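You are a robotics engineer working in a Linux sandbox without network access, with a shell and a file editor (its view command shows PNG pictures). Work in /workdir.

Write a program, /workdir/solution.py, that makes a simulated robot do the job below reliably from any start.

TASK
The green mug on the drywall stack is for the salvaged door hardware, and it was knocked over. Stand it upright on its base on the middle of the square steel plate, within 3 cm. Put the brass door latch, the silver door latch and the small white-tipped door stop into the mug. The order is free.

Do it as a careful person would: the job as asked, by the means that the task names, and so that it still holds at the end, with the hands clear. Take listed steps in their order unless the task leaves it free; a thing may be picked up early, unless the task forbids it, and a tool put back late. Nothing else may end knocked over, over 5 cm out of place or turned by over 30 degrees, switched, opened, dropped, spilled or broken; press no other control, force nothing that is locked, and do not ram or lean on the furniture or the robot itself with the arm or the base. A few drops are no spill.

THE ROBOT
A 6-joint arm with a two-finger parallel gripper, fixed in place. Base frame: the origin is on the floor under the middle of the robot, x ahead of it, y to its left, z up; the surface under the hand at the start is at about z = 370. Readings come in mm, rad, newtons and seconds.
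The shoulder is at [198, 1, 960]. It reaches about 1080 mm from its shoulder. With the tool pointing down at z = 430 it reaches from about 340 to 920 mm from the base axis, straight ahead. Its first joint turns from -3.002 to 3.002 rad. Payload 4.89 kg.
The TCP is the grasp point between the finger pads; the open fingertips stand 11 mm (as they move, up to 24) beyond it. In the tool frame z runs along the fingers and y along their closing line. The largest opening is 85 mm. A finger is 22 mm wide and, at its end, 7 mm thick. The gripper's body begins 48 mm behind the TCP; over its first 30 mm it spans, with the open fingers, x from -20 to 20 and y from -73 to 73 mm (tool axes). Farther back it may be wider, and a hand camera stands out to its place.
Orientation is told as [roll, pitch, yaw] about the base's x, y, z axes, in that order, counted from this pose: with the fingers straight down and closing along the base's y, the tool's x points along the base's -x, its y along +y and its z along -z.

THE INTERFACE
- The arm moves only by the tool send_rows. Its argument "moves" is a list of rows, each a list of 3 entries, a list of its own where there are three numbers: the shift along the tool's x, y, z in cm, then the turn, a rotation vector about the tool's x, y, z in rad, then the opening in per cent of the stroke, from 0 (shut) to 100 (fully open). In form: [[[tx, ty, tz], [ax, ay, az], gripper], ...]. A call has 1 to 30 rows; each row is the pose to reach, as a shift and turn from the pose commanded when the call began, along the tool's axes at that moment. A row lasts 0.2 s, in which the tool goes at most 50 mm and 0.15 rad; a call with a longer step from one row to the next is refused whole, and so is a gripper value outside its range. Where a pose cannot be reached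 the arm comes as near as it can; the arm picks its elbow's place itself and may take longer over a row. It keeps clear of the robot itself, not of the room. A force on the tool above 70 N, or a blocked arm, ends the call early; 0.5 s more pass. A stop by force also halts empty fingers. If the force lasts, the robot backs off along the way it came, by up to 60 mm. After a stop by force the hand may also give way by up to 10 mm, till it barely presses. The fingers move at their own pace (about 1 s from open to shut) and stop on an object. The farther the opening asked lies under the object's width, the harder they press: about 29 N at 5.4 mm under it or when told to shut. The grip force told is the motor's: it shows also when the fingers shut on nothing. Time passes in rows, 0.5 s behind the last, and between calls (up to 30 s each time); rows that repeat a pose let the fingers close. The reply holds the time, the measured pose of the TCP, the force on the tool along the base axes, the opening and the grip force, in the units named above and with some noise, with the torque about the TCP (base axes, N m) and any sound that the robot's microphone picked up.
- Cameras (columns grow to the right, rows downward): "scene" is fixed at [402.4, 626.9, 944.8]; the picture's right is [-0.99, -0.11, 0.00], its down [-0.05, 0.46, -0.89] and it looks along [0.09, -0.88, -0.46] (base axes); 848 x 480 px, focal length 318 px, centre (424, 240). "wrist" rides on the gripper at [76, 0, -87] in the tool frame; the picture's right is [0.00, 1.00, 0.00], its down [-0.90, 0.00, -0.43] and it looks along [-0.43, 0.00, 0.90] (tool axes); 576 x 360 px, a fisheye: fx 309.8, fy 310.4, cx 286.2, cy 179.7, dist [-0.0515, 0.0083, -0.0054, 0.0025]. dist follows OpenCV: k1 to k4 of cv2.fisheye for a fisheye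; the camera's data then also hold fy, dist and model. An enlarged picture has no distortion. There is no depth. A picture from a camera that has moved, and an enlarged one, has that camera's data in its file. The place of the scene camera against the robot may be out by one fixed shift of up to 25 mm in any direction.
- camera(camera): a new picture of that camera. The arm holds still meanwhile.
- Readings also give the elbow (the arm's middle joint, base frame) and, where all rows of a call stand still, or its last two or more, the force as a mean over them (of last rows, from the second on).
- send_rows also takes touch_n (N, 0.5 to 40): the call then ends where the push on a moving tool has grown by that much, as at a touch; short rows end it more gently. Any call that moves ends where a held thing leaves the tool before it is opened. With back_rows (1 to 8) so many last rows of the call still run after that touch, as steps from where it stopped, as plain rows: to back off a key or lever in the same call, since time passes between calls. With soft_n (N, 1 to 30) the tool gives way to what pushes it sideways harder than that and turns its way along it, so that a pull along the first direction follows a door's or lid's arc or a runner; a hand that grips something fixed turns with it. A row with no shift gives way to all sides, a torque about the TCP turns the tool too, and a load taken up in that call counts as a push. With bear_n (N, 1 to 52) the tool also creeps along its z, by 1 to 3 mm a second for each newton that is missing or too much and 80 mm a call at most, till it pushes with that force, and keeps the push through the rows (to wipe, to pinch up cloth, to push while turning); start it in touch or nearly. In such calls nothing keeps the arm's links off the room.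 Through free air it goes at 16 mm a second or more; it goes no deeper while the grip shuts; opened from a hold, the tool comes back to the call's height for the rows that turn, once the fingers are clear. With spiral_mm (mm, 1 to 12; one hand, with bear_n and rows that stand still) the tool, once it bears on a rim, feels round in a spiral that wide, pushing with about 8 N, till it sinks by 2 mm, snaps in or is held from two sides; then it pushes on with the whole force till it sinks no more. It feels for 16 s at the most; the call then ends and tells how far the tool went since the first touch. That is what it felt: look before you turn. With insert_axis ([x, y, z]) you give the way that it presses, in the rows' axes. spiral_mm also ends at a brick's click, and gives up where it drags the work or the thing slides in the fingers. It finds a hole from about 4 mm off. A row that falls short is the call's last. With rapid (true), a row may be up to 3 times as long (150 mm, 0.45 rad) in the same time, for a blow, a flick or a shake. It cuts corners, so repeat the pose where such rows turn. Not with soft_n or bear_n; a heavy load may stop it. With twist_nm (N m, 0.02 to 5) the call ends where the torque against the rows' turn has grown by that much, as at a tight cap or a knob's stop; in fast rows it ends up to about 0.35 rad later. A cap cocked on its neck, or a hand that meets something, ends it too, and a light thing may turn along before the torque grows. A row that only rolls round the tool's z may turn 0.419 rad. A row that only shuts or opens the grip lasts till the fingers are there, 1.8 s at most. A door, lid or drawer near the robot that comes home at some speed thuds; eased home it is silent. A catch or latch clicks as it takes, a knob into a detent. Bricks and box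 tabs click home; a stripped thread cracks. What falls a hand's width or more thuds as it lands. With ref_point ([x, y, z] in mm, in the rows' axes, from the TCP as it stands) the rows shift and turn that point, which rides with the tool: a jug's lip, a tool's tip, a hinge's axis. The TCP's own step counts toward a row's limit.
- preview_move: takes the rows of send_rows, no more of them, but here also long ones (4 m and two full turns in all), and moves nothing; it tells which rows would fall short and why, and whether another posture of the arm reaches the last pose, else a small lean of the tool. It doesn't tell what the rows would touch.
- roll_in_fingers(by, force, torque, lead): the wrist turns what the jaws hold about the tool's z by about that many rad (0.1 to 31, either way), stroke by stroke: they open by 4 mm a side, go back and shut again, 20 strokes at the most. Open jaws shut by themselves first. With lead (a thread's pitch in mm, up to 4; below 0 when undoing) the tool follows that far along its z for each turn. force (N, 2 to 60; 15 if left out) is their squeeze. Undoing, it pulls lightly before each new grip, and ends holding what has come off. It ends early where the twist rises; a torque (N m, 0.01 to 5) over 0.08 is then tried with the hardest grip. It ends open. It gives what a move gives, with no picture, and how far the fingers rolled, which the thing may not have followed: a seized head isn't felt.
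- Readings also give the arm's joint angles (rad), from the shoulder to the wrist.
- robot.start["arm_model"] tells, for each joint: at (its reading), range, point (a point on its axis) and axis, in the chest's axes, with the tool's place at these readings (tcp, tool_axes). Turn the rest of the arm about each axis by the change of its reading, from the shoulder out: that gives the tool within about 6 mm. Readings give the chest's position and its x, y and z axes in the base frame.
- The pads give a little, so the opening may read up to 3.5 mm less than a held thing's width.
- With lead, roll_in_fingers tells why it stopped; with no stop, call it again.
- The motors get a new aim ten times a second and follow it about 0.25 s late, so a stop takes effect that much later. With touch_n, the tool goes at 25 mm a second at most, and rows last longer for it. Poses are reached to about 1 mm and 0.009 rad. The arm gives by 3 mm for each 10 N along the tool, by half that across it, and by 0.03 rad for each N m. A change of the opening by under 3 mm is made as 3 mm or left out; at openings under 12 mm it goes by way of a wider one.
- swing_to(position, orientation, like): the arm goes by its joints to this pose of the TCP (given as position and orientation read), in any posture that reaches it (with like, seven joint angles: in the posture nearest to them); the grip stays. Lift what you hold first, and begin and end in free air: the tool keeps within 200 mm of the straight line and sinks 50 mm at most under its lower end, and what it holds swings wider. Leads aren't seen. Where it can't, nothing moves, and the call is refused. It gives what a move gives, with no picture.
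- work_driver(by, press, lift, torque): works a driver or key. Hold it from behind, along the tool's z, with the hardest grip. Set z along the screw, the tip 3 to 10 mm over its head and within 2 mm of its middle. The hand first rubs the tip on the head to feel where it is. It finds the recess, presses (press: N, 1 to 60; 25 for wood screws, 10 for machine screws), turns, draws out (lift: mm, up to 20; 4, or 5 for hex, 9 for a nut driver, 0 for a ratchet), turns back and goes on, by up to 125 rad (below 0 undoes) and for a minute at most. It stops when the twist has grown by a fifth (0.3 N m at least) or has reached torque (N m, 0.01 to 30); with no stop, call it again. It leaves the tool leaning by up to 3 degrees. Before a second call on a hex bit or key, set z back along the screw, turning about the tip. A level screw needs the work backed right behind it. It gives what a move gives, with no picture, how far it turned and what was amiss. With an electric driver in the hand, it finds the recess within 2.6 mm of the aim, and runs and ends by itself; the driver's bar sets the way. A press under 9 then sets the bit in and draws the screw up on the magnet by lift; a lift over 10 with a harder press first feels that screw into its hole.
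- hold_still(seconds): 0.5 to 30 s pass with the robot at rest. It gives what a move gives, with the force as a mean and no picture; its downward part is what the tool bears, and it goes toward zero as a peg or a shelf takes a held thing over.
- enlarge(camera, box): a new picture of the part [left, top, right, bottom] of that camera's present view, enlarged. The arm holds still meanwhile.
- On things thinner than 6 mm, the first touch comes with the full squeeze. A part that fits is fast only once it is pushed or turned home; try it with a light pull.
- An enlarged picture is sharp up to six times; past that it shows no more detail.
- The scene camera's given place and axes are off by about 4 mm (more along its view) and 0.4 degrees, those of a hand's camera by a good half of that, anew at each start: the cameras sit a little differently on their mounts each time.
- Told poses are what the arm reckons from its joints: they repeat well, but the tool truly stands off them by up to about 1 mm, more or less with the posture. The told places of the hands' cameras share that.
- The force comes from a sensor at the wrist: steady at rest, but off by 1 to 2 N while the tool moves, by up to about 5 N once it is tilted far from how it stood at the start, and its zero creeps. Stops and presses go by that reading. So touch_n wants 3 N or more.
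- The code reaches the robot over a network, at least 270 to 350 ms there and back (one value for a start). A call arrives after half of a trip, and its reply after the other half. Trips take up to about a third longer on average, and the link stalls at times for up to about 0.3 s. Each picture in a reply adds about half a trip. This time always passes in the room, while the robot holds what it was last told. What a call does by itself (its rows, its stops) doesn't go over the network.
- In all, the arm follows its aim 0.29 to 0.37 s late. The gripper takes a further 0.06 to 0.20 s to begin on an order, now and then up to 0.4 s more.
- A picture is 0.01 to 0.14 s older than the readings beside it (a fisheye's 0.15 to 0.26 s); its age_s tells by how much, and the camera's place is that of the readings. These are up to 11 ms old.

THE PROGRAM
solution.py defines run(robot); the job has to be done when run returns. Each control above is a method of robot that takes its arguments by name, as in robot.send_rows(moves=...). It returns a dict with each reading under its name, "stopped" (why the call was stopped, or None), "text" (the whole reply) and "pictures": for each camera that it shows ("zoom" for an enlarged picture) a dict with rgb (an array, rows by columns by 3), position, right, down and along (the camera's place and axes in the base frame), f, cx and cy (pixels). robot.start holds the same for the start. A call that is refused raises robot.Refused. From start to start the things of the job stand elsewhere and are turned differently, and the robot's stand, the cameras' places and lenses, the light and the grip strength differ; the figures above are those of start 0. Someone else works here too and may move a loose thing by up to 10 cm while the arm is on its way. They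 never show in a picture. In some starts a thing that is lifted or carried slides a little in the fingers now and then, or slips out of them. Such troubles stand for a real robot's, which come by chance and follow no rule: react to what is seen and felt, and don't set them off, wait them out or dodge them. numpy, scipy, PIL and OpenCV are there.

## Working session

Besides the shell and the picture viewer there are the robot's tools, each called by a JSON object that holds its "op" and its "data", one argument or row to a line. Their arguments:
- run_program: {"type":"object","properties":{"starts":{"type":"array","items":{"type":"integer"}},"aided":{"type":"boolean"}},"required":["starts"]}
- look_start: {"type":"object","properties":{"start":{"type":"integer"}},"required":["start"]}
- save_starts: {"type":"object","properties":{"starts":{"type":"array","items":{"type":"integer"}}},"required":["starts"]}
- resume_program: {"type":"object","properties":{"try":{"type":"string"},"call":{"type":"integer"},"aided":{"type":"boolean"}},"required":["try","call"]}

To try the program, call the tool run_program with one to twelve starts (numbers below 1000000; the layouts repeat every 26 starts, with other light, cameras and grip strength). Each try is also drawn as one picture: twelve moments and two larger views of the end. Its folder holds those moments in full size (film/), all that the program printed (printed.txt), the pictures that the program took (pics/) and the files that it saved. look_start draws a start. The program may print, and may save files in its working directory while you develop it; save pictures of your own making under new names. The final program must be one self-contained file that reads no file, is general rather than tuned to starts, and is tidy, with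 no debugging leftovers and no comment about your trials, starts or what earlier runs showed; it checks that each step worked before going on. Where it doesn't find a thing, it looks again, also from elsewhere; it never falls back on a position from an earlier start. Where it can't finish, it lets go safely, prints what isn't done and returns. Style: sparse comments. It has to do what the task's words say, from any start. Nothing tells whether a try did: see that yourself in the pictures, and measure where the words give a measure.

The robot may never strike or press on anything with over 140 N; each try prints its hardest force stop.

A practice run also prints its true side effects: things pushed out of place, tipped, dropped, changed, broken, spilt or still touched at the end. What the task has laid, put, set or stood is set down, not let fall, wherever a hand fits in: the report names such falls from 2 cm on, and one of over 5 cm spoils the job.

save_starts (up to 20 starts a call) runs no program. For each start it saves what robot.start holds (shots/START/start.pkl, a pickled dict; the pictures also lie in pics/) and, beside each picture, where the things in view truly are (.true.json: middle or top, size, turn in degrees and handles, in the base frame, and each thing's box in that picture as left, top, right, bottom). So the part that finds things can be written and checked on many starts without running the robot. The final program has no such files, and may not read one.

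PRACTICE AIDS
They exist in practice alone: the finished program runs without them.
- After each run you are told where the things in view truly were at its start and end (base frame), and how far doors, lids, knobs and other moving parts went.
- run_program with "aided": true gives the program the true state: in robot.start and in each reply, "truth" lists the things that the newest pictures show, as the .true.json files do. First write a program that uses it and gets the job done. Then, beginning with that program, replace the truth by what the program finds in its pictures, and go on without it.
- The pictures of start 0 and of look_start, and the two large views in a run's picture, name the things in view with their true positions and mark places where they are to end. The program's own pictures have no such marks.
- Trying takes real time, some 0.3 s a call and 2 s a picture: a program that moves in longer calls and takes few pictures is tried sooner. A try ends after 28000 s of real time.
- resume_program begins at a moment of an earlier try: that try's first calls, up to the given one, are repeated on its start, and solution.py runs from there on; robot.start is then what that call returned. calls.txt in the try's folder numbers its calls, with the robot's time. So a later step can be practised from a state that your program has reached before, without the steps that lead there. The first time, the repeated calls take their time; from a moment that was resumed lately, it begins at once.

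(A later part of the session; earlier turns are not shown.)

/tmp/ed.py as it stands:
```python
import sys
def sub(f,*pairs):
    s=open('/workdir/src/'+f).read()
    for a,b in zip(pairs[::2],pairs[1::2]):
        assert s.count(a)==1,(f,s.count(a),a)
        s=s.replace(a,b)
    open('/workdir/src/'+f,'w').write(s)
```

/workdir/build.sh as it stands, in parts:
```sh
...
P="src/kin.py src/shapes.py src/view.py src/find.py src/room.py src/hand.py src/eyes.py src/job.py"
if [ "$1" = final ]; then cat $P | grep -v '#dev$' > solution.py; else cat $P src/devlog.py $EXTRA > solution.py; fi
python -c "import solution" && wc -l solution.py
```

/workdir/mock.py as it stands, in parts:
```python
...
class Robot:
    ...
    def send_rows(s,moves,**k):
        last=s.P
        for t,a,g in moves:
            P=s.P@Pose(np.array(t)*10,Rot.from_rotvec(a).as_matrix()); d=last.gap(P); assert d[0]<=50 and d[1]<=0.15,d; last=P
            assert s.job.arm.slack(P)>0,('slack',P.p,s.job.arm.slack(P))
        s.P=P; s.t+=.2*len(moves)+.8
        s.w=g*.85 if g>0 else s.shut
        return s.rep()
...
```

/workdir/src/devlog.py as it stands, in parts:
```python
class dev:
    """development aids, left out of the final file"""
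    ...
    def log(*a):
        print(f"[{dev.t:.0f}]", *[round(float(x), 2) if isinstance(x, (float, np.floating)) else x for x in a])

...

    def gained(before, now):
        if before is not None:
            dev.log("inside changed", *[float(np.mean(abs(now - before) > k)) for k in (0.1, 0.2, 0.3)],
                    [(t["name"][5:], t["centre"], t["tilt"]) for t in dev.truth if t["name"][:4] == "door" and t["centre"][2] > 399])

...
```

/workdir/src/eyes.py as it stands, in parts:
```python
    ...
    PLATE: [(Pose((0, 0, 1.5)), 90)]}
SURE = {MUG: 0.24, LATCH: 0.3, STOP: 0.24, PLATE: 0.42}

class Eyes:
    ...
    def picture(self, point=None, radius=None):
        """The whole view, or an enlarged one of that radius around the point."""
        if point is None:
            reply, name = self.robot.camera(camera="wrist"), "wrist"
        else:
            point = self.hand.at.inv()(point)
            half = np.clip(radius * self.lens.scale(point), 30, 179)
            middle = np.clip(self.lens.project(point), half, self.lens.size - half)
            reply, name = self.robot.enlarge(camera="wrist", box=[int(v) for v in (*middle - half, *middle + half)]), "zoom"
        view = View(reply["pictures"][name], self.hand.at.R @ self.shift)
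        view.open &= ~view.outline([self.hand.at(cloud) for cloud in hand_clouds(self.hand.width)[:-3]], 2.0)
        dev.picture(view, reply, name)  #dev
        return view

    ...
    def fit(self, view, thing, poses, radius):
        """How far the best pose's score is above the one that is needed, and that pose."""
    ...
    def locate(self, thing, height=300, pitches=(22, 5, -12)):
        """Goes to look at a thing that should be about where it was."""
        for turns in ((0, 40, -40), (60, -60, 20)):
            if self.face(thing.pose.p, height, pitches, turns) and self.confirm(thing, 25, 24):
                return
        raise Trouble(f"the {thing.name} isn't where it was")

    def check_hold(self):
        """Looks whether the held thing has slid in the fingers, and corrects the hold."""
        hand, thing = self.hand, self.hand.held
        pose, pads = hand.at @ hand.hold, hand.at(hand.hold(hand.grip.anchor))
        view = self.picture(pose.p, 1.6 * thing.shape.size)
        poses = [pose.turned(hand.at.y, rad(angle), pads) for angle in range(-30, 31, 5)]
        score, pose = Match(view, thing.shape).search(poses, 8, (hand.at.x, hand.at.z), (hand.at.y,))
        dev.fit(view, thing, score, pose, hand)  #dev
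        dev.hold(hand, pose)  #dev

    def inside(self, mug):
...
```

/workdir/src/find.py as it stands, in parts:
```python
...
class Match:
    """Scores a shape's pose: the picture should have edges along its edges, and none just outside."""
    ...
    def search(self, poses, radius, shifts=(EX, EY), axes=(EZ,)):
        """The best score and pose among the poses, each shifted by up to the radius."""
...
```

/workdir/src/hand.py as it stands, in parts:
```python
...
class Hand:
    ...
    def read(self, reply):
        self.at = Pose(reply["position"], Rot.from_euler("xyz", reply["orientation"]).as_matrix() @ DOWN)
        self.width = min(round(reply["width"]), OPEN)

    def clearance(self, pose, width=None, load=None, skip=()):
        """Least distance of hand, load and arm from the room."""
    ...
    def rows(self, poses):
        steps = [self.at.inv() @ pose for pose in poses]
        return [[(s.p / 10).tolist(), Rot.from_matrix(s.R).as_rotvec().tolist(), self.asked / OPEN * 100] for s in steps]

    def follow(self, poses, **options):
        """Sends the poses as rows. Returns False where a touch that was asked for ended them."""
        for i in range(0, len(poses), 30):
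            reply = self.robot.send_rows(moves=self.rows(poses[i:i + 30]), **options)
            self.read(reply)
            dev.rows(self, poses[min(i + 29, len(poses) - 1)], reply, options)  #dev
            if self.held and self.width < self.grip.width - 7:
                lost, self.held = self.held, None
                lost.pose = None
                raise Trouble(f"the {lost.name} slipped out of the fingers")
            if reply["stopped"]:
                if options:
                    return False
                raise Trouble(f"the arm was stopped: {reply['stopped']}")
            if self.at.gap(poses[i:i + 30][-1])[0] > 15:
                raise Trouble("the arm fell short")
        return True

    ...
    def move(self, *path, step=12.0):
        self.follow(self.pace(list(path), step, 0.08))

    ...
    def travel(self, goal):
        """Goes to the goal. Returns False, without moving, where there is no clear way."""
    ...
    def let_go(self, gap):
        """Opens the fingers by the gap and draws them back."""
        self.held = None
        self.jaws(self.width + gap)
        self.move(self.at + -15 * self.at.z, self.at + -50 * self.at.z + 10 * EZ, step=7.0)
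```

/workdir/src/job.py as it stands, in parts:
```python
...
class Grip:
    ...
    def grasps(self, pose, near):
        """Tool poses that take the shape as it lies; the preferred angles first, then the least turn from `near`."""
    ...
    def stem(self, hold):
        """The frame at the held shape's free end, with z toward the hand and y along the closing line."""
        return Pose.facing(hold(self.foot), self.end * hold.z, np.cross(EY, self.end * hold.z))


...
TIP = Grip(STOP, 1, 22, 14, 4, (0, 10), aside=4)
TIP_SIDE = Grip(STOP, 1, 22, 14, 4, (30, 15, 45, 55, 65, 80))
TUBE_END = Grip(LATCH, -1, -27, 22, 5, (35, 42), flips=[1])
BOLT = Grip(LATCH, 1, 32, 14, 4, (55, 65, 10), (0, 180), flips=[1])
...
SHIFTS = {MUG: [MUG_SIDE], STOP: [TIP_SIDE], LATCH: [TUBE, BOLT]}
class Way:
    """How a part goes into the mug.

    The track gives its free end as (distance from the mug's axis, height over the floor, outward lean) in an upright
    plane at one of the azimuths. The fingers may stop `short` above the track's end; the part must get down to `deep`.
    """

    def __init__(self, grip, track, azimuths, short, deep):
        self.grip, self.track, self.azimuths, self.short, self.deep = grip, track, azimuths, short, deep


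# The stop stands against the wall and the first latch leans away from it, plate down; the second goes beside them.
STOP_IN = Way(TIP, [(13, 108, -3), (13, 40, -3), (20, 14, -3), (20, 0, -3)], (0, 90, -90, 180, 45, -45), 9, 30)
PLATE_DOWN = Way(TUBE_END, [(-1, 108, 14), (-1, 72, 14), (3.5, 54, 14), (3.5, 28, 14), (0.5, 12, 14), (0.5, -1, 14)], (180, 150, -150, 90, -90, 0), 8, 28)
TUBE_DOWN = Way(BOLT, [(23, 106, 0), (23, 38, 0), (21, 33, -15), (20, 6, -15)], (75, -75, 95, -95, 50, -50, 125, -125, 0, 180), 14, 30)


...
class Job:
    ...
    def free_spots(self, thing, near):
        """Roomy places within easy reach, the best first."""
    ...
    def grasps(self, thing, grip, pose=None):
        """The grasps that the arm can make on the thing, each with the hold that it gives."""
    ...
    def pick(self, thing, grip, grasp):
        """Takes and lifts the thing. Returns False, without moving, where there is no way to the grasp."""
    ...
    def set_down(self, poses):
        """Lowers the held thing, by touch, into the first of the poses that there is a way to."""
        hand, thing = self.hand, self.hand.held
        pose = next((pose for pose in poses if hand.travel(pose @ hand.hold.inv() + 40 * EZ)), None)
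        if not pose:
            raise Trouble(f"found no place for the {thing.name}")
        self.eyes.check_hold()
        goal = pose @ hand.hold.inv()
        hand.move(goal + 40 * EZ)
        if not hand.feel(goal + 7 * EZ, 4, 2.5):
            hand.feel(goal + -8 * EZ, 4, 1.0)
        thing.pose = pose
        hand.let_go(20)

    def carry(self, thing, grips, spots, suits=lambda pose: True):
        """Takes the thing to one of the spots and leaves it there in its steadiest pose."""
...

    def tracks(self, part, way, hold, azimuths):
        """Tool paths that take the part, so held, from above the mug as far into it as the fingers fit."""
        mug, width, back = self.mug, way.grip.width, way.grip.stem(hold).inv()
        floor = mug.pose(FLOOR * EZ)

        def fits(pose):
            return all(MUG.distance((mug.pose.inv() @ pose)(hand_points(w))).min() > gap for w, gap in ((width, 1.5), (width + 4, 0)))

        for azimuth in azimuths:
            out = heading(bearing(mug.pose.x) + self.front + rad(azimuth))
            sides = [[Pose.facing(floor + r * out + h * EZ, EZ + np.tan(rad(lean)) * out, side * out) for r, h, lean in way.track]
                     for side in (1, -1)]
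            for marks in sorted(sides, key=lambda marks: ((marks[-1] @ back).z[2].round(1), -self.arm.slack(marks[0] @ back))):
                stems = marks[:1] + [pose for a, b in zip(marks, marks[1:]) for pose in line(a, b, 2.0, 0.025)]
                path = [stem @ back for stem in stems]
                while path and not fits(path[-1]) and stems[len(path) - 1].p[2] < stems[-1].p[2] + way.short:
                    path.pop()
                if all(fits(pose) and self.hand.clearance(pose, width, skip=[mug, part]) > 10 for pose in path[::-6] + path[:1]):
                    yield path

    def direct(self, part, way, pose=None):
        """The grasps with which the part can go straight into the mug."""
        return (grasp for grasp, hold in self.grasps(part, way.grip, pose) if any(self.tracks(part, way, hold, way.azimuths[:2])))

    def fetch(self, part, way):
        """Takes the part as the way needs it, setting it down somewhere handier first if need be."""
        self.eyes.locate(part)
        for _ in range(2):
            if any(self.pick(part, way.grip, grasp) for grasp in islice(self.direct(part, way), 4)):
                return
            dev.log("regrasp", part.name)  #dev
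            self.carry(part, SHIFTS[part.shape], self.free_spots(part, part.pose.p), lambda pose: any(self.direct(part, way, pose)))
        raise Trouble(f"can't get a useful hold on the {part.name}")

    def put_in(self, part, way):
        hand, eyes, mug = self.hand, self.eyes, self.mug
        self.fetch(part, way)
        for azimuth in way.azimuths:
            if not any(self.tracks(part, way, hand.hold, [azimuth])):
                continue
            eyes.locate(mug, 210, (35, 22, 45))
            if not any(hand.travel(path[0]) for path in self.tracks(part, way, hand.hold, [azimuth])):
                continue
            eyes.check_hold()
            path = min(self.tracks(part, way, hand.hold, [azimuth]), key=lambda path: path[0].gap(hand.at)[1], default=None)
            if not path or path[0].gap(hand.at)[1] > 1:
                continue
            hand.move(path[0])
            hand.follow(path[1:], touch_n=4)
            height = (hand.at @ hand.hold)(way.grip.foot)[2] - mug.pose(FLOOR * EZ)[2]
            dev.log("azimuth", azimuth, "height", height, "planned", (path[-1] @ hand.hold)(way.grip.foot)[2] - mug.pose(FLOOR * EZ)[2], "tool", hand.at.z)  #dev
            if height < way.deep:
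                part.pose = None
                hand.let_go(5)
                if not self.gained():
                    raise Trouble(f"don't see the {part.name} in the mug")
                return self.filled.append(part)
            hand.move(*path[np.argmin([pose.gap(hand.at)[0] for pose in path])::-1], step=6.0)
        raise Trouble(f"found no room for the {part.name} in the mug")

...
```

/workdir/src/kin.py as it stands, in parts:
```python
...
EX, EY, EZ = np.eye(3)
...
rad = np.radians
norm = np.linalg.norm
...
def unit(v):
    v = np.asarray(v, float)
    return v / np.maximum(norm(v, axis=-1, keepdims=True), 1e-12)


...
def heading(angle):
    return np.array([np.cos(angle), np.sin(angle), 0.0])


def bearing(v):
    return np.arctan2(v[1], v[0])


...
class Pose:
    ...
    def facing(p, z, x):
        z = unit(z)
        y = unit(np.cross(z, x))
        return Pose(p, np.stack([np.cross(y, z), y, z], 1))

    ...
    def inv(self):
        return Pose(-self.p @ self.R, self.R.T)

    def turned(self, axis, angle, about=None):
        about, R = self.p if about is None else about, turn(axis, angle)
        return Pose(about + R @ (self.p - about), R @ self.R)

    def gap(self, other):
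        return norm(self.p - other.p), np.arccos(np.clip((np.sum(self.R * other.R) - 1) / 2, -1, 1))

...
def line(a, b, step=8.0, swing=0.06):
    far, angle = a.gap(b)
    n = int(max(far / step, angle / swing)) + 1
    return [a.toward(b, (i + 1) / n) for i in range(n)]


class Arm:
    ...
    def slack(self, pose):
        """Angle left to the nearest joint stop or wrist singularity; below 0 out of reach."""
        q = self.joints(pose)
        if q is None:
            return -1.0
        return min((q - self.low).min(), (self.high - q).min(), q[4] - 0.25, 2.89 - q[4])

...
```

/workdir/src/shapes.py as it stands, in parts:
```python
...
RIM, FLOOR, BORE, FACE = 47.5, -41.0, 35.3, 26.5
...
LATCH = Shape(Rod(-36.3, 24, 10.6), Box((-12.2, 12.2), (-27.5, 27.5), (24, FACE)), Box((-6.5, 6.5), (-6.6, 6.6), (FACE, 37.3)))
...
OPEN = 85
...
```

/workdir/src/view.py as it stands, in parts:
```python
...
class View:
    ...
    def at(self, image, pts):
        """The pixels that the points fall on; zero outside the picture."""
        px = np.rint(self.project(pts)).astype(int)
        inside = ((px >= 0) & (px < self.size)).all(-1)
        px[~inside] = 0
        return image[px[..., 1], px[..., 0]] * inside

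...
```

```bash
cd /workdir; python3 - <<'EOF'
from ed import sub
sub('eyes.py',
'PLATE: 0.42}', 'PLATE: 0.5}',
'''        else:
            point = self.hand.at.inv()(point)
''','''        else:
            self.hand.read(self.robot.hold_still(seconds=0.5))
            point = self.hand.at.inv()(point)
''',
'''        pose, pads = hand.at @ hand.hold, hand.at(hand.hold(hand.grip.anchor))
        view = self.picture(pose.p, 1.6 * thing.shape.size)
        poses = [pose.turned(hand.at.y, rad(angle), pads) for angle in range(-30, 31, 5)]
        score, pose = Match(view, thing.shape).search(poses, 8, (hand.at.x, hand.at.z), (hand.at.y,))
        dev.fit(view, thing, score, pose, hand)  #dev
        dev.hold(hand, pose)  #dev
''','''        view = self.picture(hand.at(hand.hold.p), 1.6 * thing.shape.size)
        old, anchor = hand.at @ hand.hold, hand.grip.anchor

        def doubt(pose):
            return norm((pose(anchor) - old(anchor)) @ hand.at.R / (32, 6, 32)) ** 2 + (pose.gap(old)[1] / 2) ** 2

        poses = [old.turned(hand.at.y, rad(angle), old(anchor)) for angle in range(-36, 37, 3)]
        score, pose = Match(view, thing.shape, doubt).search(poses, 3, hand.at.R.T, (hand.at.y,))
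        dev.fit(view, thing, score, pose, hand)  #dev
        dev.hold(hand, pose)  #dev
        if score > 0.15:
            hold = hand.at.inv() @ pose
            hand.hold = hold + -hold(anchor)[1] * EY
''')
sub('hand.py',
'''        steps = [self.at.inv() @ pose for pose in poses]
        return [[(s.p / 10).tolist(), Rot.from_matrix(s.R).as_rotvec().tolist(), self.asked / OPEN * 100] for s in steps]
''','''        rows, last = [], np.zeros(3)
        for step in (self.at.inv() @ pose for pose in poses):
            spin = Rot.from_matrix(step.R).as_rotvec()
            last = min(spin, spin - 2 * np.pi * unit(spin), key=lambda v: norm(v - last))
            rows.append([(step.p / 10).tolist(), last.tolist(), self.asked / OPEN * 100])
        return rows
''',
'''        for i in range(0, len(poses), 30):
            reply = self.robot.send_rows(moves=self.rows(poses[i:i + 30]), **options)
            self.read(reply)
            dev.rows(self, poses[min(i + 29, len(poses) - 1)], reply, options)  #dev
''','''        for chunk in (poses[i:i + 24] for i in range(0, len(poses), 24)):
            reply = self.robot.send_rows(moves=self.rows(chunk), **options)
            self.read(reply)
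            dev.rows(self, chunk[-1], reply, options)  #dev
''',
'self.at.gap(poses[i:i + 30][-1])[0]', 'self.at.gap(chunk[-1])[0]')
sub('job.py',
'(35, 42), flips=[1])', '(35, 42), flips=[1], aside=-6)',
'''    The track gives its free end as (distance from the mug's axis, height over the floor, outward lean) in an upright
    plane at one of the azimuths. The fingers may stop `short` above the track's end; the part must get down to `deep`.
    """

    def __init__(self, grip, track, azimuths, short, deep):
        self.grip, self.track, self.azimuths, self.short, self.deep = grip, track, azimuths, short, deep
''','''    The track gives its free end as (distance from the mug's axis, height over the floor, outward lean) in the upright
    plane at the azimuth. The fingers may stop `short` above the track's end; the part must get down to `deep`.
    """

    def __init__(self, grip, azimuth, track, short, deep):
        self.grip, self.azimuth, self.track, self.short, self.deep = grip, rad(azimuth), track, short, deep
''',
'''STOP_IN = Way(TIP, [(13, 108, -3), (13, 40, -3), (20, 14, -3), (20, 0, -3)], (0, 90, -90, 180, 45, -45), 9, 30)
PLATE_DOWN = Way(TUBE_END, [(-1, 108, 14), (-1, 72, 14), (3.5, 54, 14), (3.5, 28, 14), (0.5, 12, 14), (0.5, -1, 14)], (180, 150, -150, 90, -90, 0), 8, 28)
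TUBE_DOWN = Way(BOLT, [(23, 106, 0), (23, 38, 0), (21, 33, -15), (20, 6, -15)], (75, -75, 95, -95, 50, -50, 125, -125, 0, 180), 14, 30)
''','''STOP_IN = [Way(TIP, azimuth, [(13, 108, -3), (13, 40, -3), (20, 14, -3), (20, 0, -3)], 9, 30)
           for azimuth in (0, 90, -90, 180, 45, -45)]
PLATE_DOWN = [Way(TUBE_END, azimuth, [(-2, 108, 14), (-2, 72, 14), (3.5, 54, 14), (3.5, 30, 14), (0.5, 14, 17), (0.5, -1, 17)], 8, 28)
              for azimuth in (180, 160, -160, 90, -90, 0)]
TUBE_DOWN = [Way(BOLT, azimuth, [(r, 106, 0), (r, 66, 0), (22, 48, 0), (22, 38, 0), (21, 33, -15), (20, 6, -15)], 14, 27)
             for azimuth, r in ((70, 18), (-70, 18), (75, 23), (-75, 23), (45, 20), (-45, 20), (100, 22), (-100, 22), (130, 22), (-130, 22), (180, 22))]
''',
'''        self.eyes.check_hold()
        goal = pose @ hand.hold.inv()
        hand.move(goal + 40 * EZ)
''','''        goal = pose @ hand.hold.inv()
        dev.held(self.eyes)  #dev
''',
'''    def tracks(self, part, way, hold, azimuths):
        """Tool paths that take the part, so held, from above the mug as far into it as the fingers fit."""
        mug, width, back = self.mug, way.grip.width, way.grip.stem(hold).inv()
        floor = mug.pose(FLOOR * EZ)
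''','''    def tracks(self, part, way, hold):
        """Tool paths that take the part, so held, from above the mug as far into it as the fingers fit."""
        mug, width, back = self.mug, way.grip.width, way.grip.stem(hold).inv()
        floor, out = mug.pose(FLOOR * EZ), heading(bearing(mug.pose.x) + self.front + way.azimuth)
''',
'''        for azimuth in azimuths:
            out = heading(bearing(mug.pose.x) + self.front + rad(azimuth))
            sides = [[Pose.facing(floor + r * out + h * EZ, EZ + np.tan(rad(lean)) * out, side * out) for r, h, lean in way.track]
                     for side in (1, -1)]
            for marks in sorted(sides, key=lambda marks: ((marks[-1] @ back).z[2].round(1), -self.arm.slack(marks[0] @ back))):
                stems = marks[:1] + [pose for a, b in zip(marks, marks[1:]) for pose in line(a, b, 2.0, 0.025)]
                path = [stem @ back for stem in stems]
                while path and not fits(path[-1]) and stems[len(path) - 1].p[2] < stems[-1].p[2] + way.short:
                    path.pop()
                if all(fits(pose) and self.hand.clearance(pose, width, skip=[mug, part]) > 10 for pose in path[::-6] + path[:1]):
                    yield path

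    def direct(self, part, way, pose=None):
        """The grasps with which the part can go straight into the mug."""
        return (grasp for grasp, hold in self.grasps(part, way.grip, pose) if any(self.tracks(part, way, hold, way.azimuths[:2])))

    def fetch(self, part, way):
        """Takes the part as the way needs it, setting it down somewhere handier first if need be."""
        self.eyes.locate(part)
        for _ in range(2):
            if any(self.pick(part, way.grip, grasp) for grasp in islice(self.direct(part, way), 4)):
                return
            dev.log("regrasp", part.name)  #dev
            self.carry(part, SHIFTS[part.shape], self.free_spots(part, part.pose.p), lambda pose: any(self.direct(part, way, pose)))
''','''        sides = [[Pose.facing(floor + r * out + h * EZ, EZ + np.tan(rad(lean)) * out, side * out) for r, h, lean in way.track]
                 for side in (1, -1)]
        for marks in sorted(sides, key=lambda marks: ((marks[-1] @ back).z[2].round(1), -self.arm.slack(marks[0] @ back))):
            stems = marks[:1] + [pose for a, b in zip(marks, marks[1:]) for pose in line(a, b, 2.0, 0.025)]
            path = [stem @ back for stem in stems]
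            while not fits(path[-1]) and stems[len(path) - 1].p[2] < stems[-1].p[2] + way.short:
                path.pop()
            if all(fits(pose) and self.hand.clearance(pose, width, skip=[mug, part]) > 10 for pose in path[::-6] + path[:1]):
                yield path

    def direct(self, part, ways, pose=None):
        """The grasps with which the part can go straight into the mug."""
        return (grasp for grasp, hold in self.grasps(part, ways[0].grip, pose)
                if any(any(self.tracks(part, way, hold)) for way in ways[:2]))

    def fetch(self, part, ways):
        """Takes the part as the ways need it, setting it down somewhere handier first if need be."""
        self.eyes.locate(part)
        for _ in range(2):
            if any(self.pick(part, ways[0].grip, grasp) for grasp in islice(self.direct(part, ways), 4)):
                return
            dev.log("regrasp", part.name)  #dev
            self.carry(part, SHIFTS[part.shape], self.free_spots(part, part.pose.p), lambda pose: any(self.direct(part, ways, pose)))
''',
'''    def put_in(self, part, way):
        hand, eyes, mug = self.hand, self.eyes, self.mug
        self.fetch(part, way)
        for azimuth in way.azimuths:
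            if not any(self.tracks(part, way, hand.hold, [azimuth])):
                continue
            eyes.locate(mug, 210, (35, 22, 45))
            if not any(hand.travel(path[0]) for path in self.tracks(part, way, hand.hold, [azimuth])):
                continue
            eyes.check_hold()
            path = min(self.tracks(part, way, hand.hold, [azimuth]), key=lambda path: path[0].gap(hand.at)[1], default=None)
''','''    def put_in(self, part, ways):
        hand, eyes, mug = self.hand, self.eyes, self.mug
        self.fetch(part, ways)
        for way in ways:
            if not any(self.tracks(part, way, hand.hold)):
                dev.log("no track", np.degrees(way.azimuth))  #dev
                continue
            eyes.locate(mug, 210, (35, 22, 45))
            if not any(hand.travel(path[0]) for path in self.tracks(part, way, hand.hold)):
                continue
            if part.shape is LATCH:
                eyes.check_hold()
            path = min(self.tracks(part, way, hand.hold), key=lambda path: path[0].gap(hand.at)[1], default=None)
''',
'''            hand.follow(path[1:], touch_n=4)
''','''            touched = not hand.follow(path[1:], touch_n=4)
''',
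'dev.log("azimuth", azimuth,', 'dev.log("azimuth", np.degrees(way.azimuth),',
'''                part.pose = None
                hand.let_go(5)
''','''                part.pose = None
                if touched:
                    hand.move(hand.at + 1.5 * EZ)
                hand.let_go(5)
''')
sub('devlog.py',
'''    def gained(before, now):''','''    def held(eyes):
        hand = eyes.hand
        view = eyes.picture(hand.at(hand.hold.p), 1.6 * hand.held.shape.size)
        dev.fit(view, hand.held, 0.0, hand.at @ hand.hold, hand)
        dev.hold(hand, hand.at @ hand.hold)

    def gained(before, now):''')
EOF
./build.sh; cat mock.py | head -70
```

```text
1301 solution.py
"""kinematic stand-in for the robot with stubbed eyes, to shake out planning errors"""
import pickle, json, sys, numpy as np, time, traceback
import solution as S
from solution import *
class Robot:
    class Refused(Exception): pass
    def __init__(s,n):
        s.start=pickle.load(open(f'shots/{n}/start.pkl','rb'))
        s.truth=json.load(open(f'shots/{n}/pics/000_scene.true.json'))['things']
        s.P=Pose(s.start['position'],DOWN); s.w=85.; s.t=0
    def rep(s): return dict(time=s.t,position=s.P.p,orientation=Rot.from_matrix(s.P.R@DOWN.T).as_euler('xyz'),width=s.w,ft_force=[0,0,0],stopped=None)
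    def send_rows(s,moves,**k):
        last=s.P
        for t,a,g in moves:
            P=s.P@Pose(np.array(t)*10,Rot.from_rotvec(a).as_matrix()); d=last.gap(P); assert d[0]<=50 and d[1]<=0.15,d; last=P
            assert s.job.arm.slack(P)>0,('slack',P.p,s.job.arm.slack(P))
        s.P=P; s.t+=.2*len(moves)+.8
        s.w=g*.85 if g>0 else s.shut
        return s.rep()
Robot.preview_move=lambda s,moves:{}
take=Hand.take
def tk(self,thing,grip,hold):
    self.robot.shut=grip.width; take(self,thing,grip,hold)
    if V: print('  take',thing.name,'z',self.at.z,'x',self.at.x,'hold',self.hold.p,'angle',np.degrees(between(self.hold.z*grip.end,-EZ)).round())
    else: print(thing.name[-4:]+str(int(np.degrees(between(self.hold.z*grip.end,-EZ))+.5))+('+' if self.hold(grip.foot)[0]>0 else '-'),end=' ')
Hand.take=tk
feel=Hand.feel
def fl(self,goal,n,step): return feel(self,goal+8*EZ if step==1 else goal,n,step)
Hand.feel=fl
Eyes.confirm=lambda *a,**k:True
Eyes.check_hold=lambda *a:None
def inside(self,mug):
    assert self.face(mug.pose.p,300,(0,)); return np.random.rand(99)
Eyes.inside=inside
def survey(job,offset):
    if job.mug.pose: raise SystemError('second survey')
    room=job.room; ls=job.parts[1:]
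    for t in job.hand.robot.truth:
        c,yaw=np.array(t['centre']),rad(t['yaw'])
        if t['name']=='mug':
            x=heading(yaw)*np.cos(.48)-EZ*np.sin(.48); job.mug.pose=Pose.facing(c-19*x,heading(yaw+np.pi/2),x); job.mug.pose.p[2]=408.3
            box=Pose(job.mug.pose.p-job.mug.pose.z*92-heading(yaw)*12,turn(EZ,yaw))
            n=-job.mug.pose.z; n=heading(round(bearing(n)/(np.pi/4))*np.pi/4)
        if t['name']=='door stop': job.parts[0].pose=Pose(c)
        if t['name'].startswith('square'): job.plate.pose=Pose(c+.5*EZ,turn(EZ,yaw))
        if t['name']=='door latch': ls.pop().pose=Pose.facing(c,heading(yaw)+.028*EZ,EZ)
    d=(room.cells-job.arm.base)@n
    room.stack=(d>270)&(room.reach<1200); room.chart()
    q=box.inv()(room.cells); room.height=np.where((abs(q[...,0])<60)&(abs(q[...,1])<40),115,0)
    room.sides=np.array([signed_distance(room.height>low) for low in LEVELS[1:-1]]); room.space=signed_distance((room.height>0)|~room.stack)
Job.survey=survey
V=len(sys.argv)==2
if not V:
    def lg(*a):
        if a[0]=='azimuth': print(f'[{a[1]} h{a[3]:.0f}]',end=' ')
        if a[0]=='off plate' and a[1]<40: print(f'off {a[1]:.0f}',end=' ')
    S.dev.log=lg
init=Job.__init__
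def ji(self,robot): init(self,robot); robot.job=self
Job.__init__=ji
for n in map(int,sys.argv[1:]):
    t=time.time(); print(n,end=': '); r=Robot(n)
    try: run(r)
    except SystemError as e: print(e)
    except Exception: traceback.print_exc(limit=-3)
    print(f'cpu {time.time()-t:.0f} sim {r.t:.0f}',flush=True)
```

```bash
cd /workdir; sed -i 's/^Eyes.check_hold=lambda \*a:None/Eyes.check_hold=lambda *a:None\nS.dev.held=lambda *a:None/; s/\[{a\[1\]} h/[{a[1]:.0f} h/' mock.py; (python3 mock.py $(seq 0 12) > /tmp/m1.txt 2>&1 &) ; python3 mock.py $(seq 13 25) > /tmp/m2.txt 2>&1; sleep 5; cat /tmp/m1.txt /tmp/m2.txt | cut -c1-200
```

```text
0: mug45- stop0+ [0 h7] atch42+ [180 h5] atch55+ [70 h6] mug33+ off 0 cpu 3 sim 234
1: mug45+ stop10+ [0 h9] atch35+ [180 h-1] atch55+ [70 h6] mug33+ off 0 cpu 2 sim 233
2: mug45- stop10+ [0 h9] atch35+ [180 h-1] atch55+ [70 h6] mug33+ off 0 cpu 2 sim 222
3: mug45- stop10+ [0 h9] atch90+ atch42+ [180 h5] atch55+ [70 h6] mug33+ off 0 cpu 3 sim 267
4: mug45+ stop0+ [0 h7] atch35+ [180 h-1] atch55+ [70 h6] mug33+ off 0 cpu 3 sim 247
5: mug45- stop0+ [0 h7] atch42+ [180 h5] atch90+ atch65+ [70 h6] mug33+ off 0 cpu 3 sim 251
6: mug45- stop0+ [0 h7] atch35+ [180 h-1] atch55+ [70 h6] mug33+ off 0 cpu 2 sim 226
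7: mug45+ stop10- [0 h9] atch35+ [180 h-1] atch55+ [70 h6] mug33+ off 0 cpu 3 sim 249
8: mug45+ stop0+ [0 h7] atch35+ [180 h-1] atch55+ [70 h6] mug33+ off 0 cpu 3 sim 235
9: mug55- stop0+ [0 h7] atch35+ [180 h-1] atch55+ [70 h6] mug33+ off 0 cpu 3 sim 236
10: mug45+ stop0+ [0 h7] atch35+ [180 h-1] atch55+ [70 h6] mug33+ off 0 cpu 2 sim 227
11: mug45- stop0+ [0 h7] atch90+ atch35+ [180 h-1] atch55+ [70 h6] mug33+ off 0 cpu 3 sim 255
12: mug45+ stop0+ [0 h7] atch90+ atch42+ [180 h5] atch55+ [70 h6] mug33+ off 0 cpu 3 sim 257
13: mug45+ stop0+ [0 h7] atch35+ [180 h-1] atch55+ [70 h6] mug33+ off 0 cpu 3 sim 238
14: mug45- stop0+ [0 h7] atch42+ [180 h5] atch55+ [70 h6] mug33+ off 0 cpu 2 sim 226
15: mug45+ stop30+ stop0+ [0 h7] atch70+ atch35+ [180 h-1] atch55+ [70 h6] mug33+ off 0 cpu 3 sim 296
16: mug45+ stop0+ [0 h7] atch35+ [180 h-1] atch55+ [70 h6] mug33+ off 0 cpu 3 sim 245
17: mug45+ stop0+ [0 h7] atch42+ [180 h5] atch55+ [70 h6] mug33+ off 0 cpu 3 sim 246
18: mug45+ stop0+ [0 h7] atch35+ [180 h-1] atch55+ [70 h6] mug33+ off 0 cpu 3 sim 242
19: mug45- stop0+ [0 h7] atch35+ [180 h-1] atch55+ [70 h6] mug33+ off 0 cpu 2 sim 219
20: mug45+ stop0+ [0 h7] atch35+ [180 h-1] atch55+ [70 h6] mug33+ off 0 cpu 2 sim 234
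21: mug45- stop0+ [0 h7] atch35+ [180 h-1] atch55+ [70 h6] mug33+ off 0 cpu 3 sim 230
22: mug45+ stop0+ [0 h7] atch90+ atch35+ [180 h-1] atch55+ [70 h6] mug33+ off 0 cpu 3 sim 257
23: mug45- stop0+ [0 h7] atch42+ [180 h5] atch55+ [70 h6] mug33+ off 0 cpu 2 sim 237
24: mug45+ stop0+ [0 h7] atch42+ [180 h5] atch55+ [70 h6] mug33+ off 0 cpu 3 sim 230
25: mug45- stop0+ [0 h7] atch42+ [180 h5] atch55+ [70 h6] mug33+ off 0 cpu 2 sim 219
```

{"op": "run_program", "data": {
  "starts": [0,2,3,4,5,6,7,8,9,10,11,12],
  "aided": true
}}

```text
start 0: the program ran to its end; ended at 2159 s after 1240 calls; force stops 0; side effects: none; picture: runs/019_start0/film.png
truly, at the start (base frame, mm): mug middle [550.0, -355.0, 401.0], turned 43.0 degrees; square steel cover middle [732.0, -98.0, 371.0], turned -67.0 degrees; door stop middle [444.0, -560.0, 397.0], turned -167.0 degrees; door latch middle [633.0, -183.0, 382.0], turned -160.0 degrees; door latch middle [234.0, -571.0, 382.0], turned 104.0 degrees
truly, at the end (base frame, mm): mug middle [672.0, 54.0, 417.0], turned 90.0 degrees; square steel cover middle [732.0, -98.0, 371.0], turned -67.0 degrees; door stop middle [502.0, -452.0, 380.0], turned 105.0 degrees; door latch middle [633.0, -183.0, 382.0], turned -160.0 degrees; door latch middle [234.0, -571.0, 382.0], turned 104.0 degrees; drywall screw box middle [595.0, -454.0, 412.0], turned 45.0 degrees
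truly, parts that move: bit case lid turns from 0 (shut) to 120 (open) degrees: -0 at the start, -0 to -0 on the way, -0 at the end
nged 0.0 0.0 0.0 []
[1976]   fit154 door stop  0.47 [ 501.2 -452.6  380. ] z 37/97 err [-0.8 -0.6  0. ] yaw 105.0 tilt 96
[1976] regrasp door stop
[1976] regrasp door stop
Trouble: can't get a useful hold on the door stop
[2010]   fit155 mug  0.5 [670.8  36.1 417.5] z 0/0 err [-1.4  1.1  0.5] yaw 90.0 tilt 0
[2019]   fit156 door latch  0.54 [ 632.8 -184.   381.8] z -161/88 err [-0.2 -1.  -0.2] yaw -160.0 tilt 1
[2032]   fit157 door latch  0.46 [ 234.1 -573.1  381.8] z 104/88 err [ 0.1 -2.1 -0.2] yaw 104.0 tilt 1
[2042]   fit158 door stop  0.36 [ 500.9 -452.7  380. ] z 37/97 err [-1.1 -0.7  0. ] yaw 105.0 tilt 96
[2051]   fit159 steel plate  0.76 [730.4 -98.3 371.5] z 0/0 err [-1.6 -0.3  0.5] yaw -67.0 tilt 0
[2051] survey [('mug', [671.0, 36.0, 418.0]), ('steel plate', [730.0, -98.0, 372.0]), ('door stop', [501.0, -453.0, 380.0]), ('door latch', [633.0, -184.0, 382.0]), ('door latch', [234.0, -573.0, 382.0])] filled 0
[2057]   fit160 mug  0.53 [672.2  36.2 417.5] z 0/0 err [-0.2  1.2  0.5] yaw 90.0 tilt 0
[2057] inside changed 0.0 0.0 0.0 []
[2064]   fit161 door stop  0.48 [ 501.1 -452.6  380. ] z 36/97 err [-0.9 -0.6  0. ] yaw 105.0 tilt 96
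[2064] regrasp door stop
[2064] regrasp door stop
Trouble: can't get a useful hold on the door stop
[2098]   fit162 mug  0.49 [670.6  36.2 417.5] z 0/0 err [-1.6  1.1  0.5] yaw 90.0 tilt 0
[2108]   fit163 door latch  0.45 [ 632.3 -183.2  381.8] z -160/88 err [-0.7 -0.2 -0.2] yaw -160.0 tilt 1
[2121]   fit164 door latch  0.38 [ 233.5 -572.1  381.8] z 104/88 err [-0.5 -1.1 -0.2] yaw 104.0 tilt 1
[2132]   fit165 door stop  0.27 [ 499. -451.  380.] z 37/97 err [-3.  1.  0.] yaw 105.0 tilt 96
[2140]   fit166 steel plate  0.69 [730.1 -98.4 371.5] z 0/0 err [-1.9 -0.4  0.5] yaw -67.0 tilt 0
[2140] survey [('mug', [671.0, 36.0, 418.0]), ('steel plate', [730.0, -98.0, 372.0]), ('door stop', [499.0, -451.0, 380.0]), ('door latch', [632.0, -183.0, 382.0]), ('door latch', [233.0, -572.0, 382.0])] filled 0
[2147]   fit167 mug  0.52 [672.1  36.3 417.5] z 0/0 err [-0.3  1.3  0.5] yaw 90.0 tilt 0
[2147] inside changed 0.0 0.0 0.0 []
[2154]   fit168 door stop  0.47 [ 501.3 -452.6  380. ] z 36/97 err [-0.7 -0.6  0. ] yaw 105.0 tilt 96
[2154] regrasp door stop
[2154] regrasp door stop
Trouble: can't get a useful hold on the door stop
Not done: a door stop is not in the mug.
Not done: a door latch is not in the mug.
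Not done: a door latch is not in the mug.
Not done: the mug is not standing on the plate.
[2159] end real 3780.02 cpu 437.2

start 2: the program ran to its end; ended at 402 s after 210 calls; force stops 0; side effects: none; picture: runs/019_start2/film.png
truly, at the start (base frame, mm): mug middle [668.0, -461.0, 401.0], turned 43.0 degrees; square steel cover middle [875.0, -451.0, 371.0], turned 45.0 degrees; door stop middle [580.0, -742.0, 397.0], turned 25.0 degrees; door latch middle [534.0, -222.0, 382.0], turned -44.0 degrees; door latch middle [444.0, -376.0, 382.0], turned 150.0 degrees
truly, at the end (base frame, mm): mug middle [878.0, -433.0, 420.0], turned 80.0 degrees; square steel cover middle [875.0, -451.0, 371.0], turned 45.0 degrees; door stop middle [882.0, -435.0, 407.0], turned -35.0 degrees; door latch middle [866.0, -440.0, 435.0], turned -56.0 degrees; door latch middle [870.0, -459.0, 418.0], turned 63.0 degrees; drywall screw box middle [713.0, -560.0, 412.0], turned 45.0 degrees
truly, parts that move: bit case lid turns from 0 (shut) to 120 (open) degrees: -0 at the start, -0 to -0 on the way, -0 at the end
[ 445.6 -375.6  381.8] z 150/88 err [ 1.6  0.4 -0.2] yaw 150.0 tilt 1
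[236]   fit18 mug  0.5 [673.3 -81.4 417.5] z 0/0 err [0.6 1.5 0.5] yaw 96.0 tilt 0
[245]   fit19 door latch HELD 0.65 [671.6 -86.7 520.9] z 81/166 err [-0.4  1.3 -0.1] yaw 85.0 tilt 77
[245]   hold: seen-assumed [ 0.9 -1.3 -0.7] 0.39 true-assumed [-0.2 -0.8 -0.2] assumed tilt 166
[263] azimuth 180.0 height 4.59 planned 4.62 tool [-0.1 -0.4 -0.9]
[273]   fit20 mug  0.54 [673.2 -82.  417.5] z 0/0 err [-0.3  1.8  0.5] yaw 96.0 tilt 0
[273] inside changed 0.76 0.38 0.16 [('stop', [676.0, -66.0, 404.0], 0), ('latch', [670.0, -96.0, 415.0], 73)]
[279]   fit21 door latch  0.56 [ 533.2 -220.1  381.8] z -44/88 err [-0.8  1.9 -0.2] yaw -44.0 tilt 1
[284]   fit22 door latch  0.62 [ 534.2 -220.6  381.8] z -44/88 err [ 0.2  1.4 -0.2] yaw -44.0 tilt 1
[300]   fit23 mug  0.59 [673.2 -82.7 417.5] z 0/0 err [0.5 1.3 0.5] yaw 96.0 tilt 0
[307]   fit24 door latch HELD 0.59 [658.6 -74.  519.2] z 146/1 err [ 0.6 -0.  -1.8] yaw 103.0 tilt 90
[307]   hold: seen-assumed [-0.6  0.2  0.7] 0.86 true-assumed [-1.8 -0.1 -0.8] assumed tilt 0
[325]   rows {'touch_n': 4} off [-0.2 -0.2 14.7] 0.0 stopped in row 9: the force on the tool changed by as much as was aske [ 0.6 -2.2  2.8] w 14.0
[325] azimuth 70.0 height 20.7 planned 6.0 tool [ 0.6 -0.3 -0.8]
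[335]   fit25 mug  0.54 [673.3 -82.1 417.5] z 0/0 err [-0.2  1.7  0.5] yaw 96.0 tilt 0
[335] inside changed 0.65 0.53 0.39 [('stop', [676.0, -66.0, 404.0], 1), ('latch', [662.0, -75.0, 432.0], 81), ('latch', [671.0, -92.0, 415.0], 80)]
[342]   fit26 steel plate  0.66 [ 874.2 -449.5  371.5] z 0/0 err [-0.8  1.5  0.5] yaw 45.0 tilt 0
[348]   fit27 mug  0.52 [672.9 -82.1 417.5] z 0/0 err [-0.1  1.8  0.5] yaw 96.0 tilt 0
[348] off plate 418.91
[354]   fit28 mug  0.51 [672.8 -82.1 417.5] z 0/0 err [-0.2  1.8  0.5] yaw 96.0 tilt 0
[372]   fit29 mug HELD 0.0 [ 875.3 -448.9  457.8] z -39/1 err [ 0.5  1.8 -0.1] yaw 80.0 tilt 1
[372]   hold: seen-assumed [0. 0. 0.] 0.0 true-assumed [-1.2 -1.3  0.6] assumed tilt 1
[380]   rows {'touch_n': 4} off [ 0.1 -0.   8.4] 0.01 stopped in row 11: the force on the tool changed by as much as was ask [ 0.3 -0.6 -2. ] w 79.2
[388]   fit30 mug  0.52 [ 873.8 -449.3  420.5] z 0/0 err [-0.9  2.4  0.5] yaw 80.0 tilt 0
[393]   fit31 steel plate  0.68 [ 875.3 -450.2  371.5] z 0/0 err [0.3 0.8 0.5] yaw 45.0 tilt 0
[397]   fit32 mug  0.5 [ 873.8 -449.2  420.5] z 0/0 err [-0.8  2.5  0.5] yaw 80.0 tilt 0
[397] off plate 1.77
[402] end real 783.41 cpu 34.03

start 3: the program ran to its end; ended at 1022 s after 560 calls; force stops 0; side effects: none; picture: runs/019_start3/film.png
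truly, at the start (base frame, mm): mug middle [703.0, -508.0, 401.0], turned 43.0 degrees; square steel cover middle [861.0, -148.0, 371.0], turned -173.0 degrees; door stop middle [565.0, -728.0, 397.0], turned -74.0 degrees; door latch middle [595.0, -258.0, 382.0], turned 166.0 degrees; door latch middle [353.0, -670.0, 382.0], turned 133.0 degrees
truly, at the end (base frame, mm): mug middle [862.0, -130.0, 420.0], turned 89.0 degrees; square steel cover middle [861.0, -148.0, 371.0], turned -173.0 degrees; door stop middle [866.0, -129.0, 407.0], turned -170.0 degrees; door latch middle [860.0, -158.0, 418.0], turned 78.0 degrees; door latch middle [852.0, -140.0, 435.0], turned -35.0 degrees
truly, parts that move: bit case lid turns from 0 (shut) to 120 (open) degrees: -0 at the start, -0 to -0 on the way, -0 at the end
 0/0 err [0.1 1.5 0.5] yaw 101.0 tilt 0
[876]   fit62 door latch  0.46 [ 583.8 -358.3  381.8] z -104/88 err [ 0.8  1.7 -0.2] yaw -105.0 tilt 1
[886]   fit63 steel plate  0.69 [ 860.6 -148.1  371.5] z 0/0 err [-0.4 -0.1  0.5] yaw -173.0 tilt 0
[886] survey [('mug', [670.0, -20.0, 418.0]), ('steel plate', [861.0, -148.0, 372.0]), ('door stop', None), ('door latch', None), ('door latch', [584.0, -358.0, 382.0])] filled 2
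[893]   fit64 mug  0.6 [670.6 -19.9 417.5] z 0/0 err [1.6 1.8 0.5] yaw 101.0 tilt 0
[893] inside changed 0.15 0.03 0.0 [('stop', [670.0, -1.0, 404.0], 0), ('latch', [671.0, -34.0, 415.0], 73)]
[899]   fit65 door latch  0.54 [ 585.5 -358.   381.8] z -105/88 err [ 2.5  2.  -0.2] yaw -105.0 tilt 1
[906]   fit66 door latch  0.68 [ 587.6 -359.8  381.8] z -105/88 err [ 4.6  0.2 -0.2] yaw -105.0 tilt 1
[923]   fit67 mug  0.56 [670.6 -21.  417.5] z 0/0 err [1.  0.6 0.5] yaw 101.0 tilt 0
[930]   fit68 door latch HELD 0.54 [656.1 -14.6 517.8] z 155/4 err [ 1.1  1.4 -3.2] yaw 146.0 tilt 93
[930]   hold: seen-assumed [-0.3  0.4  2.5] 3.49 true-assumed [-2.7 -1.3  0.3] assumed tilt 0
[949]   rows {'touch_n': 4} off [-0.4  0.4 13.7] 0.01 stopped in row 10: the force on the tool changed by as much as was ask [-0.2  0.1 -0.9] w 14.0
[949] azimuth 70.0 height 19.67 planned 6.0 tool [ 0.6 -0.2 -0.8]
[959]   fit69 mug  0.6 [670.8 -19.8 417.5] z 0/0 err [0.6 1.7 0.5] yaw 101.0 tilt 0
[959] inside changed 0.69 0.46 0.35 [('stop', [670.0, -1.0, 404.0], 0), ('latch', [670.0, -31.0, 415.0], 79), ('latch', [660.0, -15.0, 433.0], 78)]
[964]   fit70 steel plate  0.72 [ 861.2 -147.3  371.5] z 0/0 err [0.2 0.7 0.5] yaw -173.0 tilt 0
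[969]   fit71 mug  0.54 [670.4 -20.3 417.5] z 0/0 err [0.4 1.3 0.5] yaw 101.0 tilt 0
[969] off plate 229.25
[975]   fit72 mug  0.52 [671.3 -19.7 417.5] z 0/0 err [1.3 1.8 0.5] yaw 101.0 tilt 0
[991]   fit73 mug HELD 0.0 [ 860.9 -147.6  460.3] z -69/0 err [-0.1  1.4  0.4] yaw 89.0 tilt 1
[991]   hold: seen-assumed [0. 0. 0.] 0.0 true-assumed [-0.8 -0.8  1. ] assumed tilt 0
[1000]   rows {'touch_n': 4} off [0.5 0.5 8.4] 0.0 stopped in row 11: the force on the tool changed by as much as was ask [-1.1  1.1 -4.7] w 79.2
[1008]   fit74 mug  0.45 [ 862.  -146.8  420.5] z 0/0 err [0.  2.2 0.5] yaw 89.0 tilt 0
[1013]   fit75 steel plate  0.69 [ 861.1 -147.3  371.5] z 0/0 err [0.1 0.7 0.5] yaw -173.0 tilt 0
[1017]   fit76 mug  0.44 [ 862.  -146.9  420.5] z 0/0 err [-0.   2.1  0.5] yaw 89.0 tilt 0
[1017] off plate 1.01
[1022] end real 1826.5 cpu 114.71

start 4: the program ran to its end; ended at 416 s after 216 calls; force stops 0; side effects: none; picture: runs/019_start4/film.png
truly, at the start (base frame, mm): mug middle [748.0, -407.0, 401.0], turned 88.0 degrees; square steel cover middle [987.0, -152.0, 371.0], turned 38.0 degrees; door stop middle [541.0, -724.0, 397.0], turned -100.0 degrees; door latch middle [640.0, -154.0, 382.0], turned 160.0 degrees; door latch middle [471.0, -474.0, 382.0], turned -125.0 degrees
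truly, at the end (base frame, mm): mug middle [970.0, -144.0, 420.0], turned 159.0 degrees; square steel cover middle [987.0, -152.0, 371.0], turned 38.0 degrees; door stop middle [988.0, -130.0, 407.0], turned -131.0 degrees; door latch middle [977.0, -144.0, 436.0], turned -30.0 degrees; door latch middle [988.0, -159.0, 418.0], turned 89.0 degrees; drywall screw box middle [850.0, -445.0, 412.0], turned 90.0 degrees; carton flap middle [1354.0, -202.0, 583.0], turned to 0.0 degrees (shut 88.0, open 0.0); drywall screw middle [1166.0, -337.0, 373.0], turned 34.0 degrees
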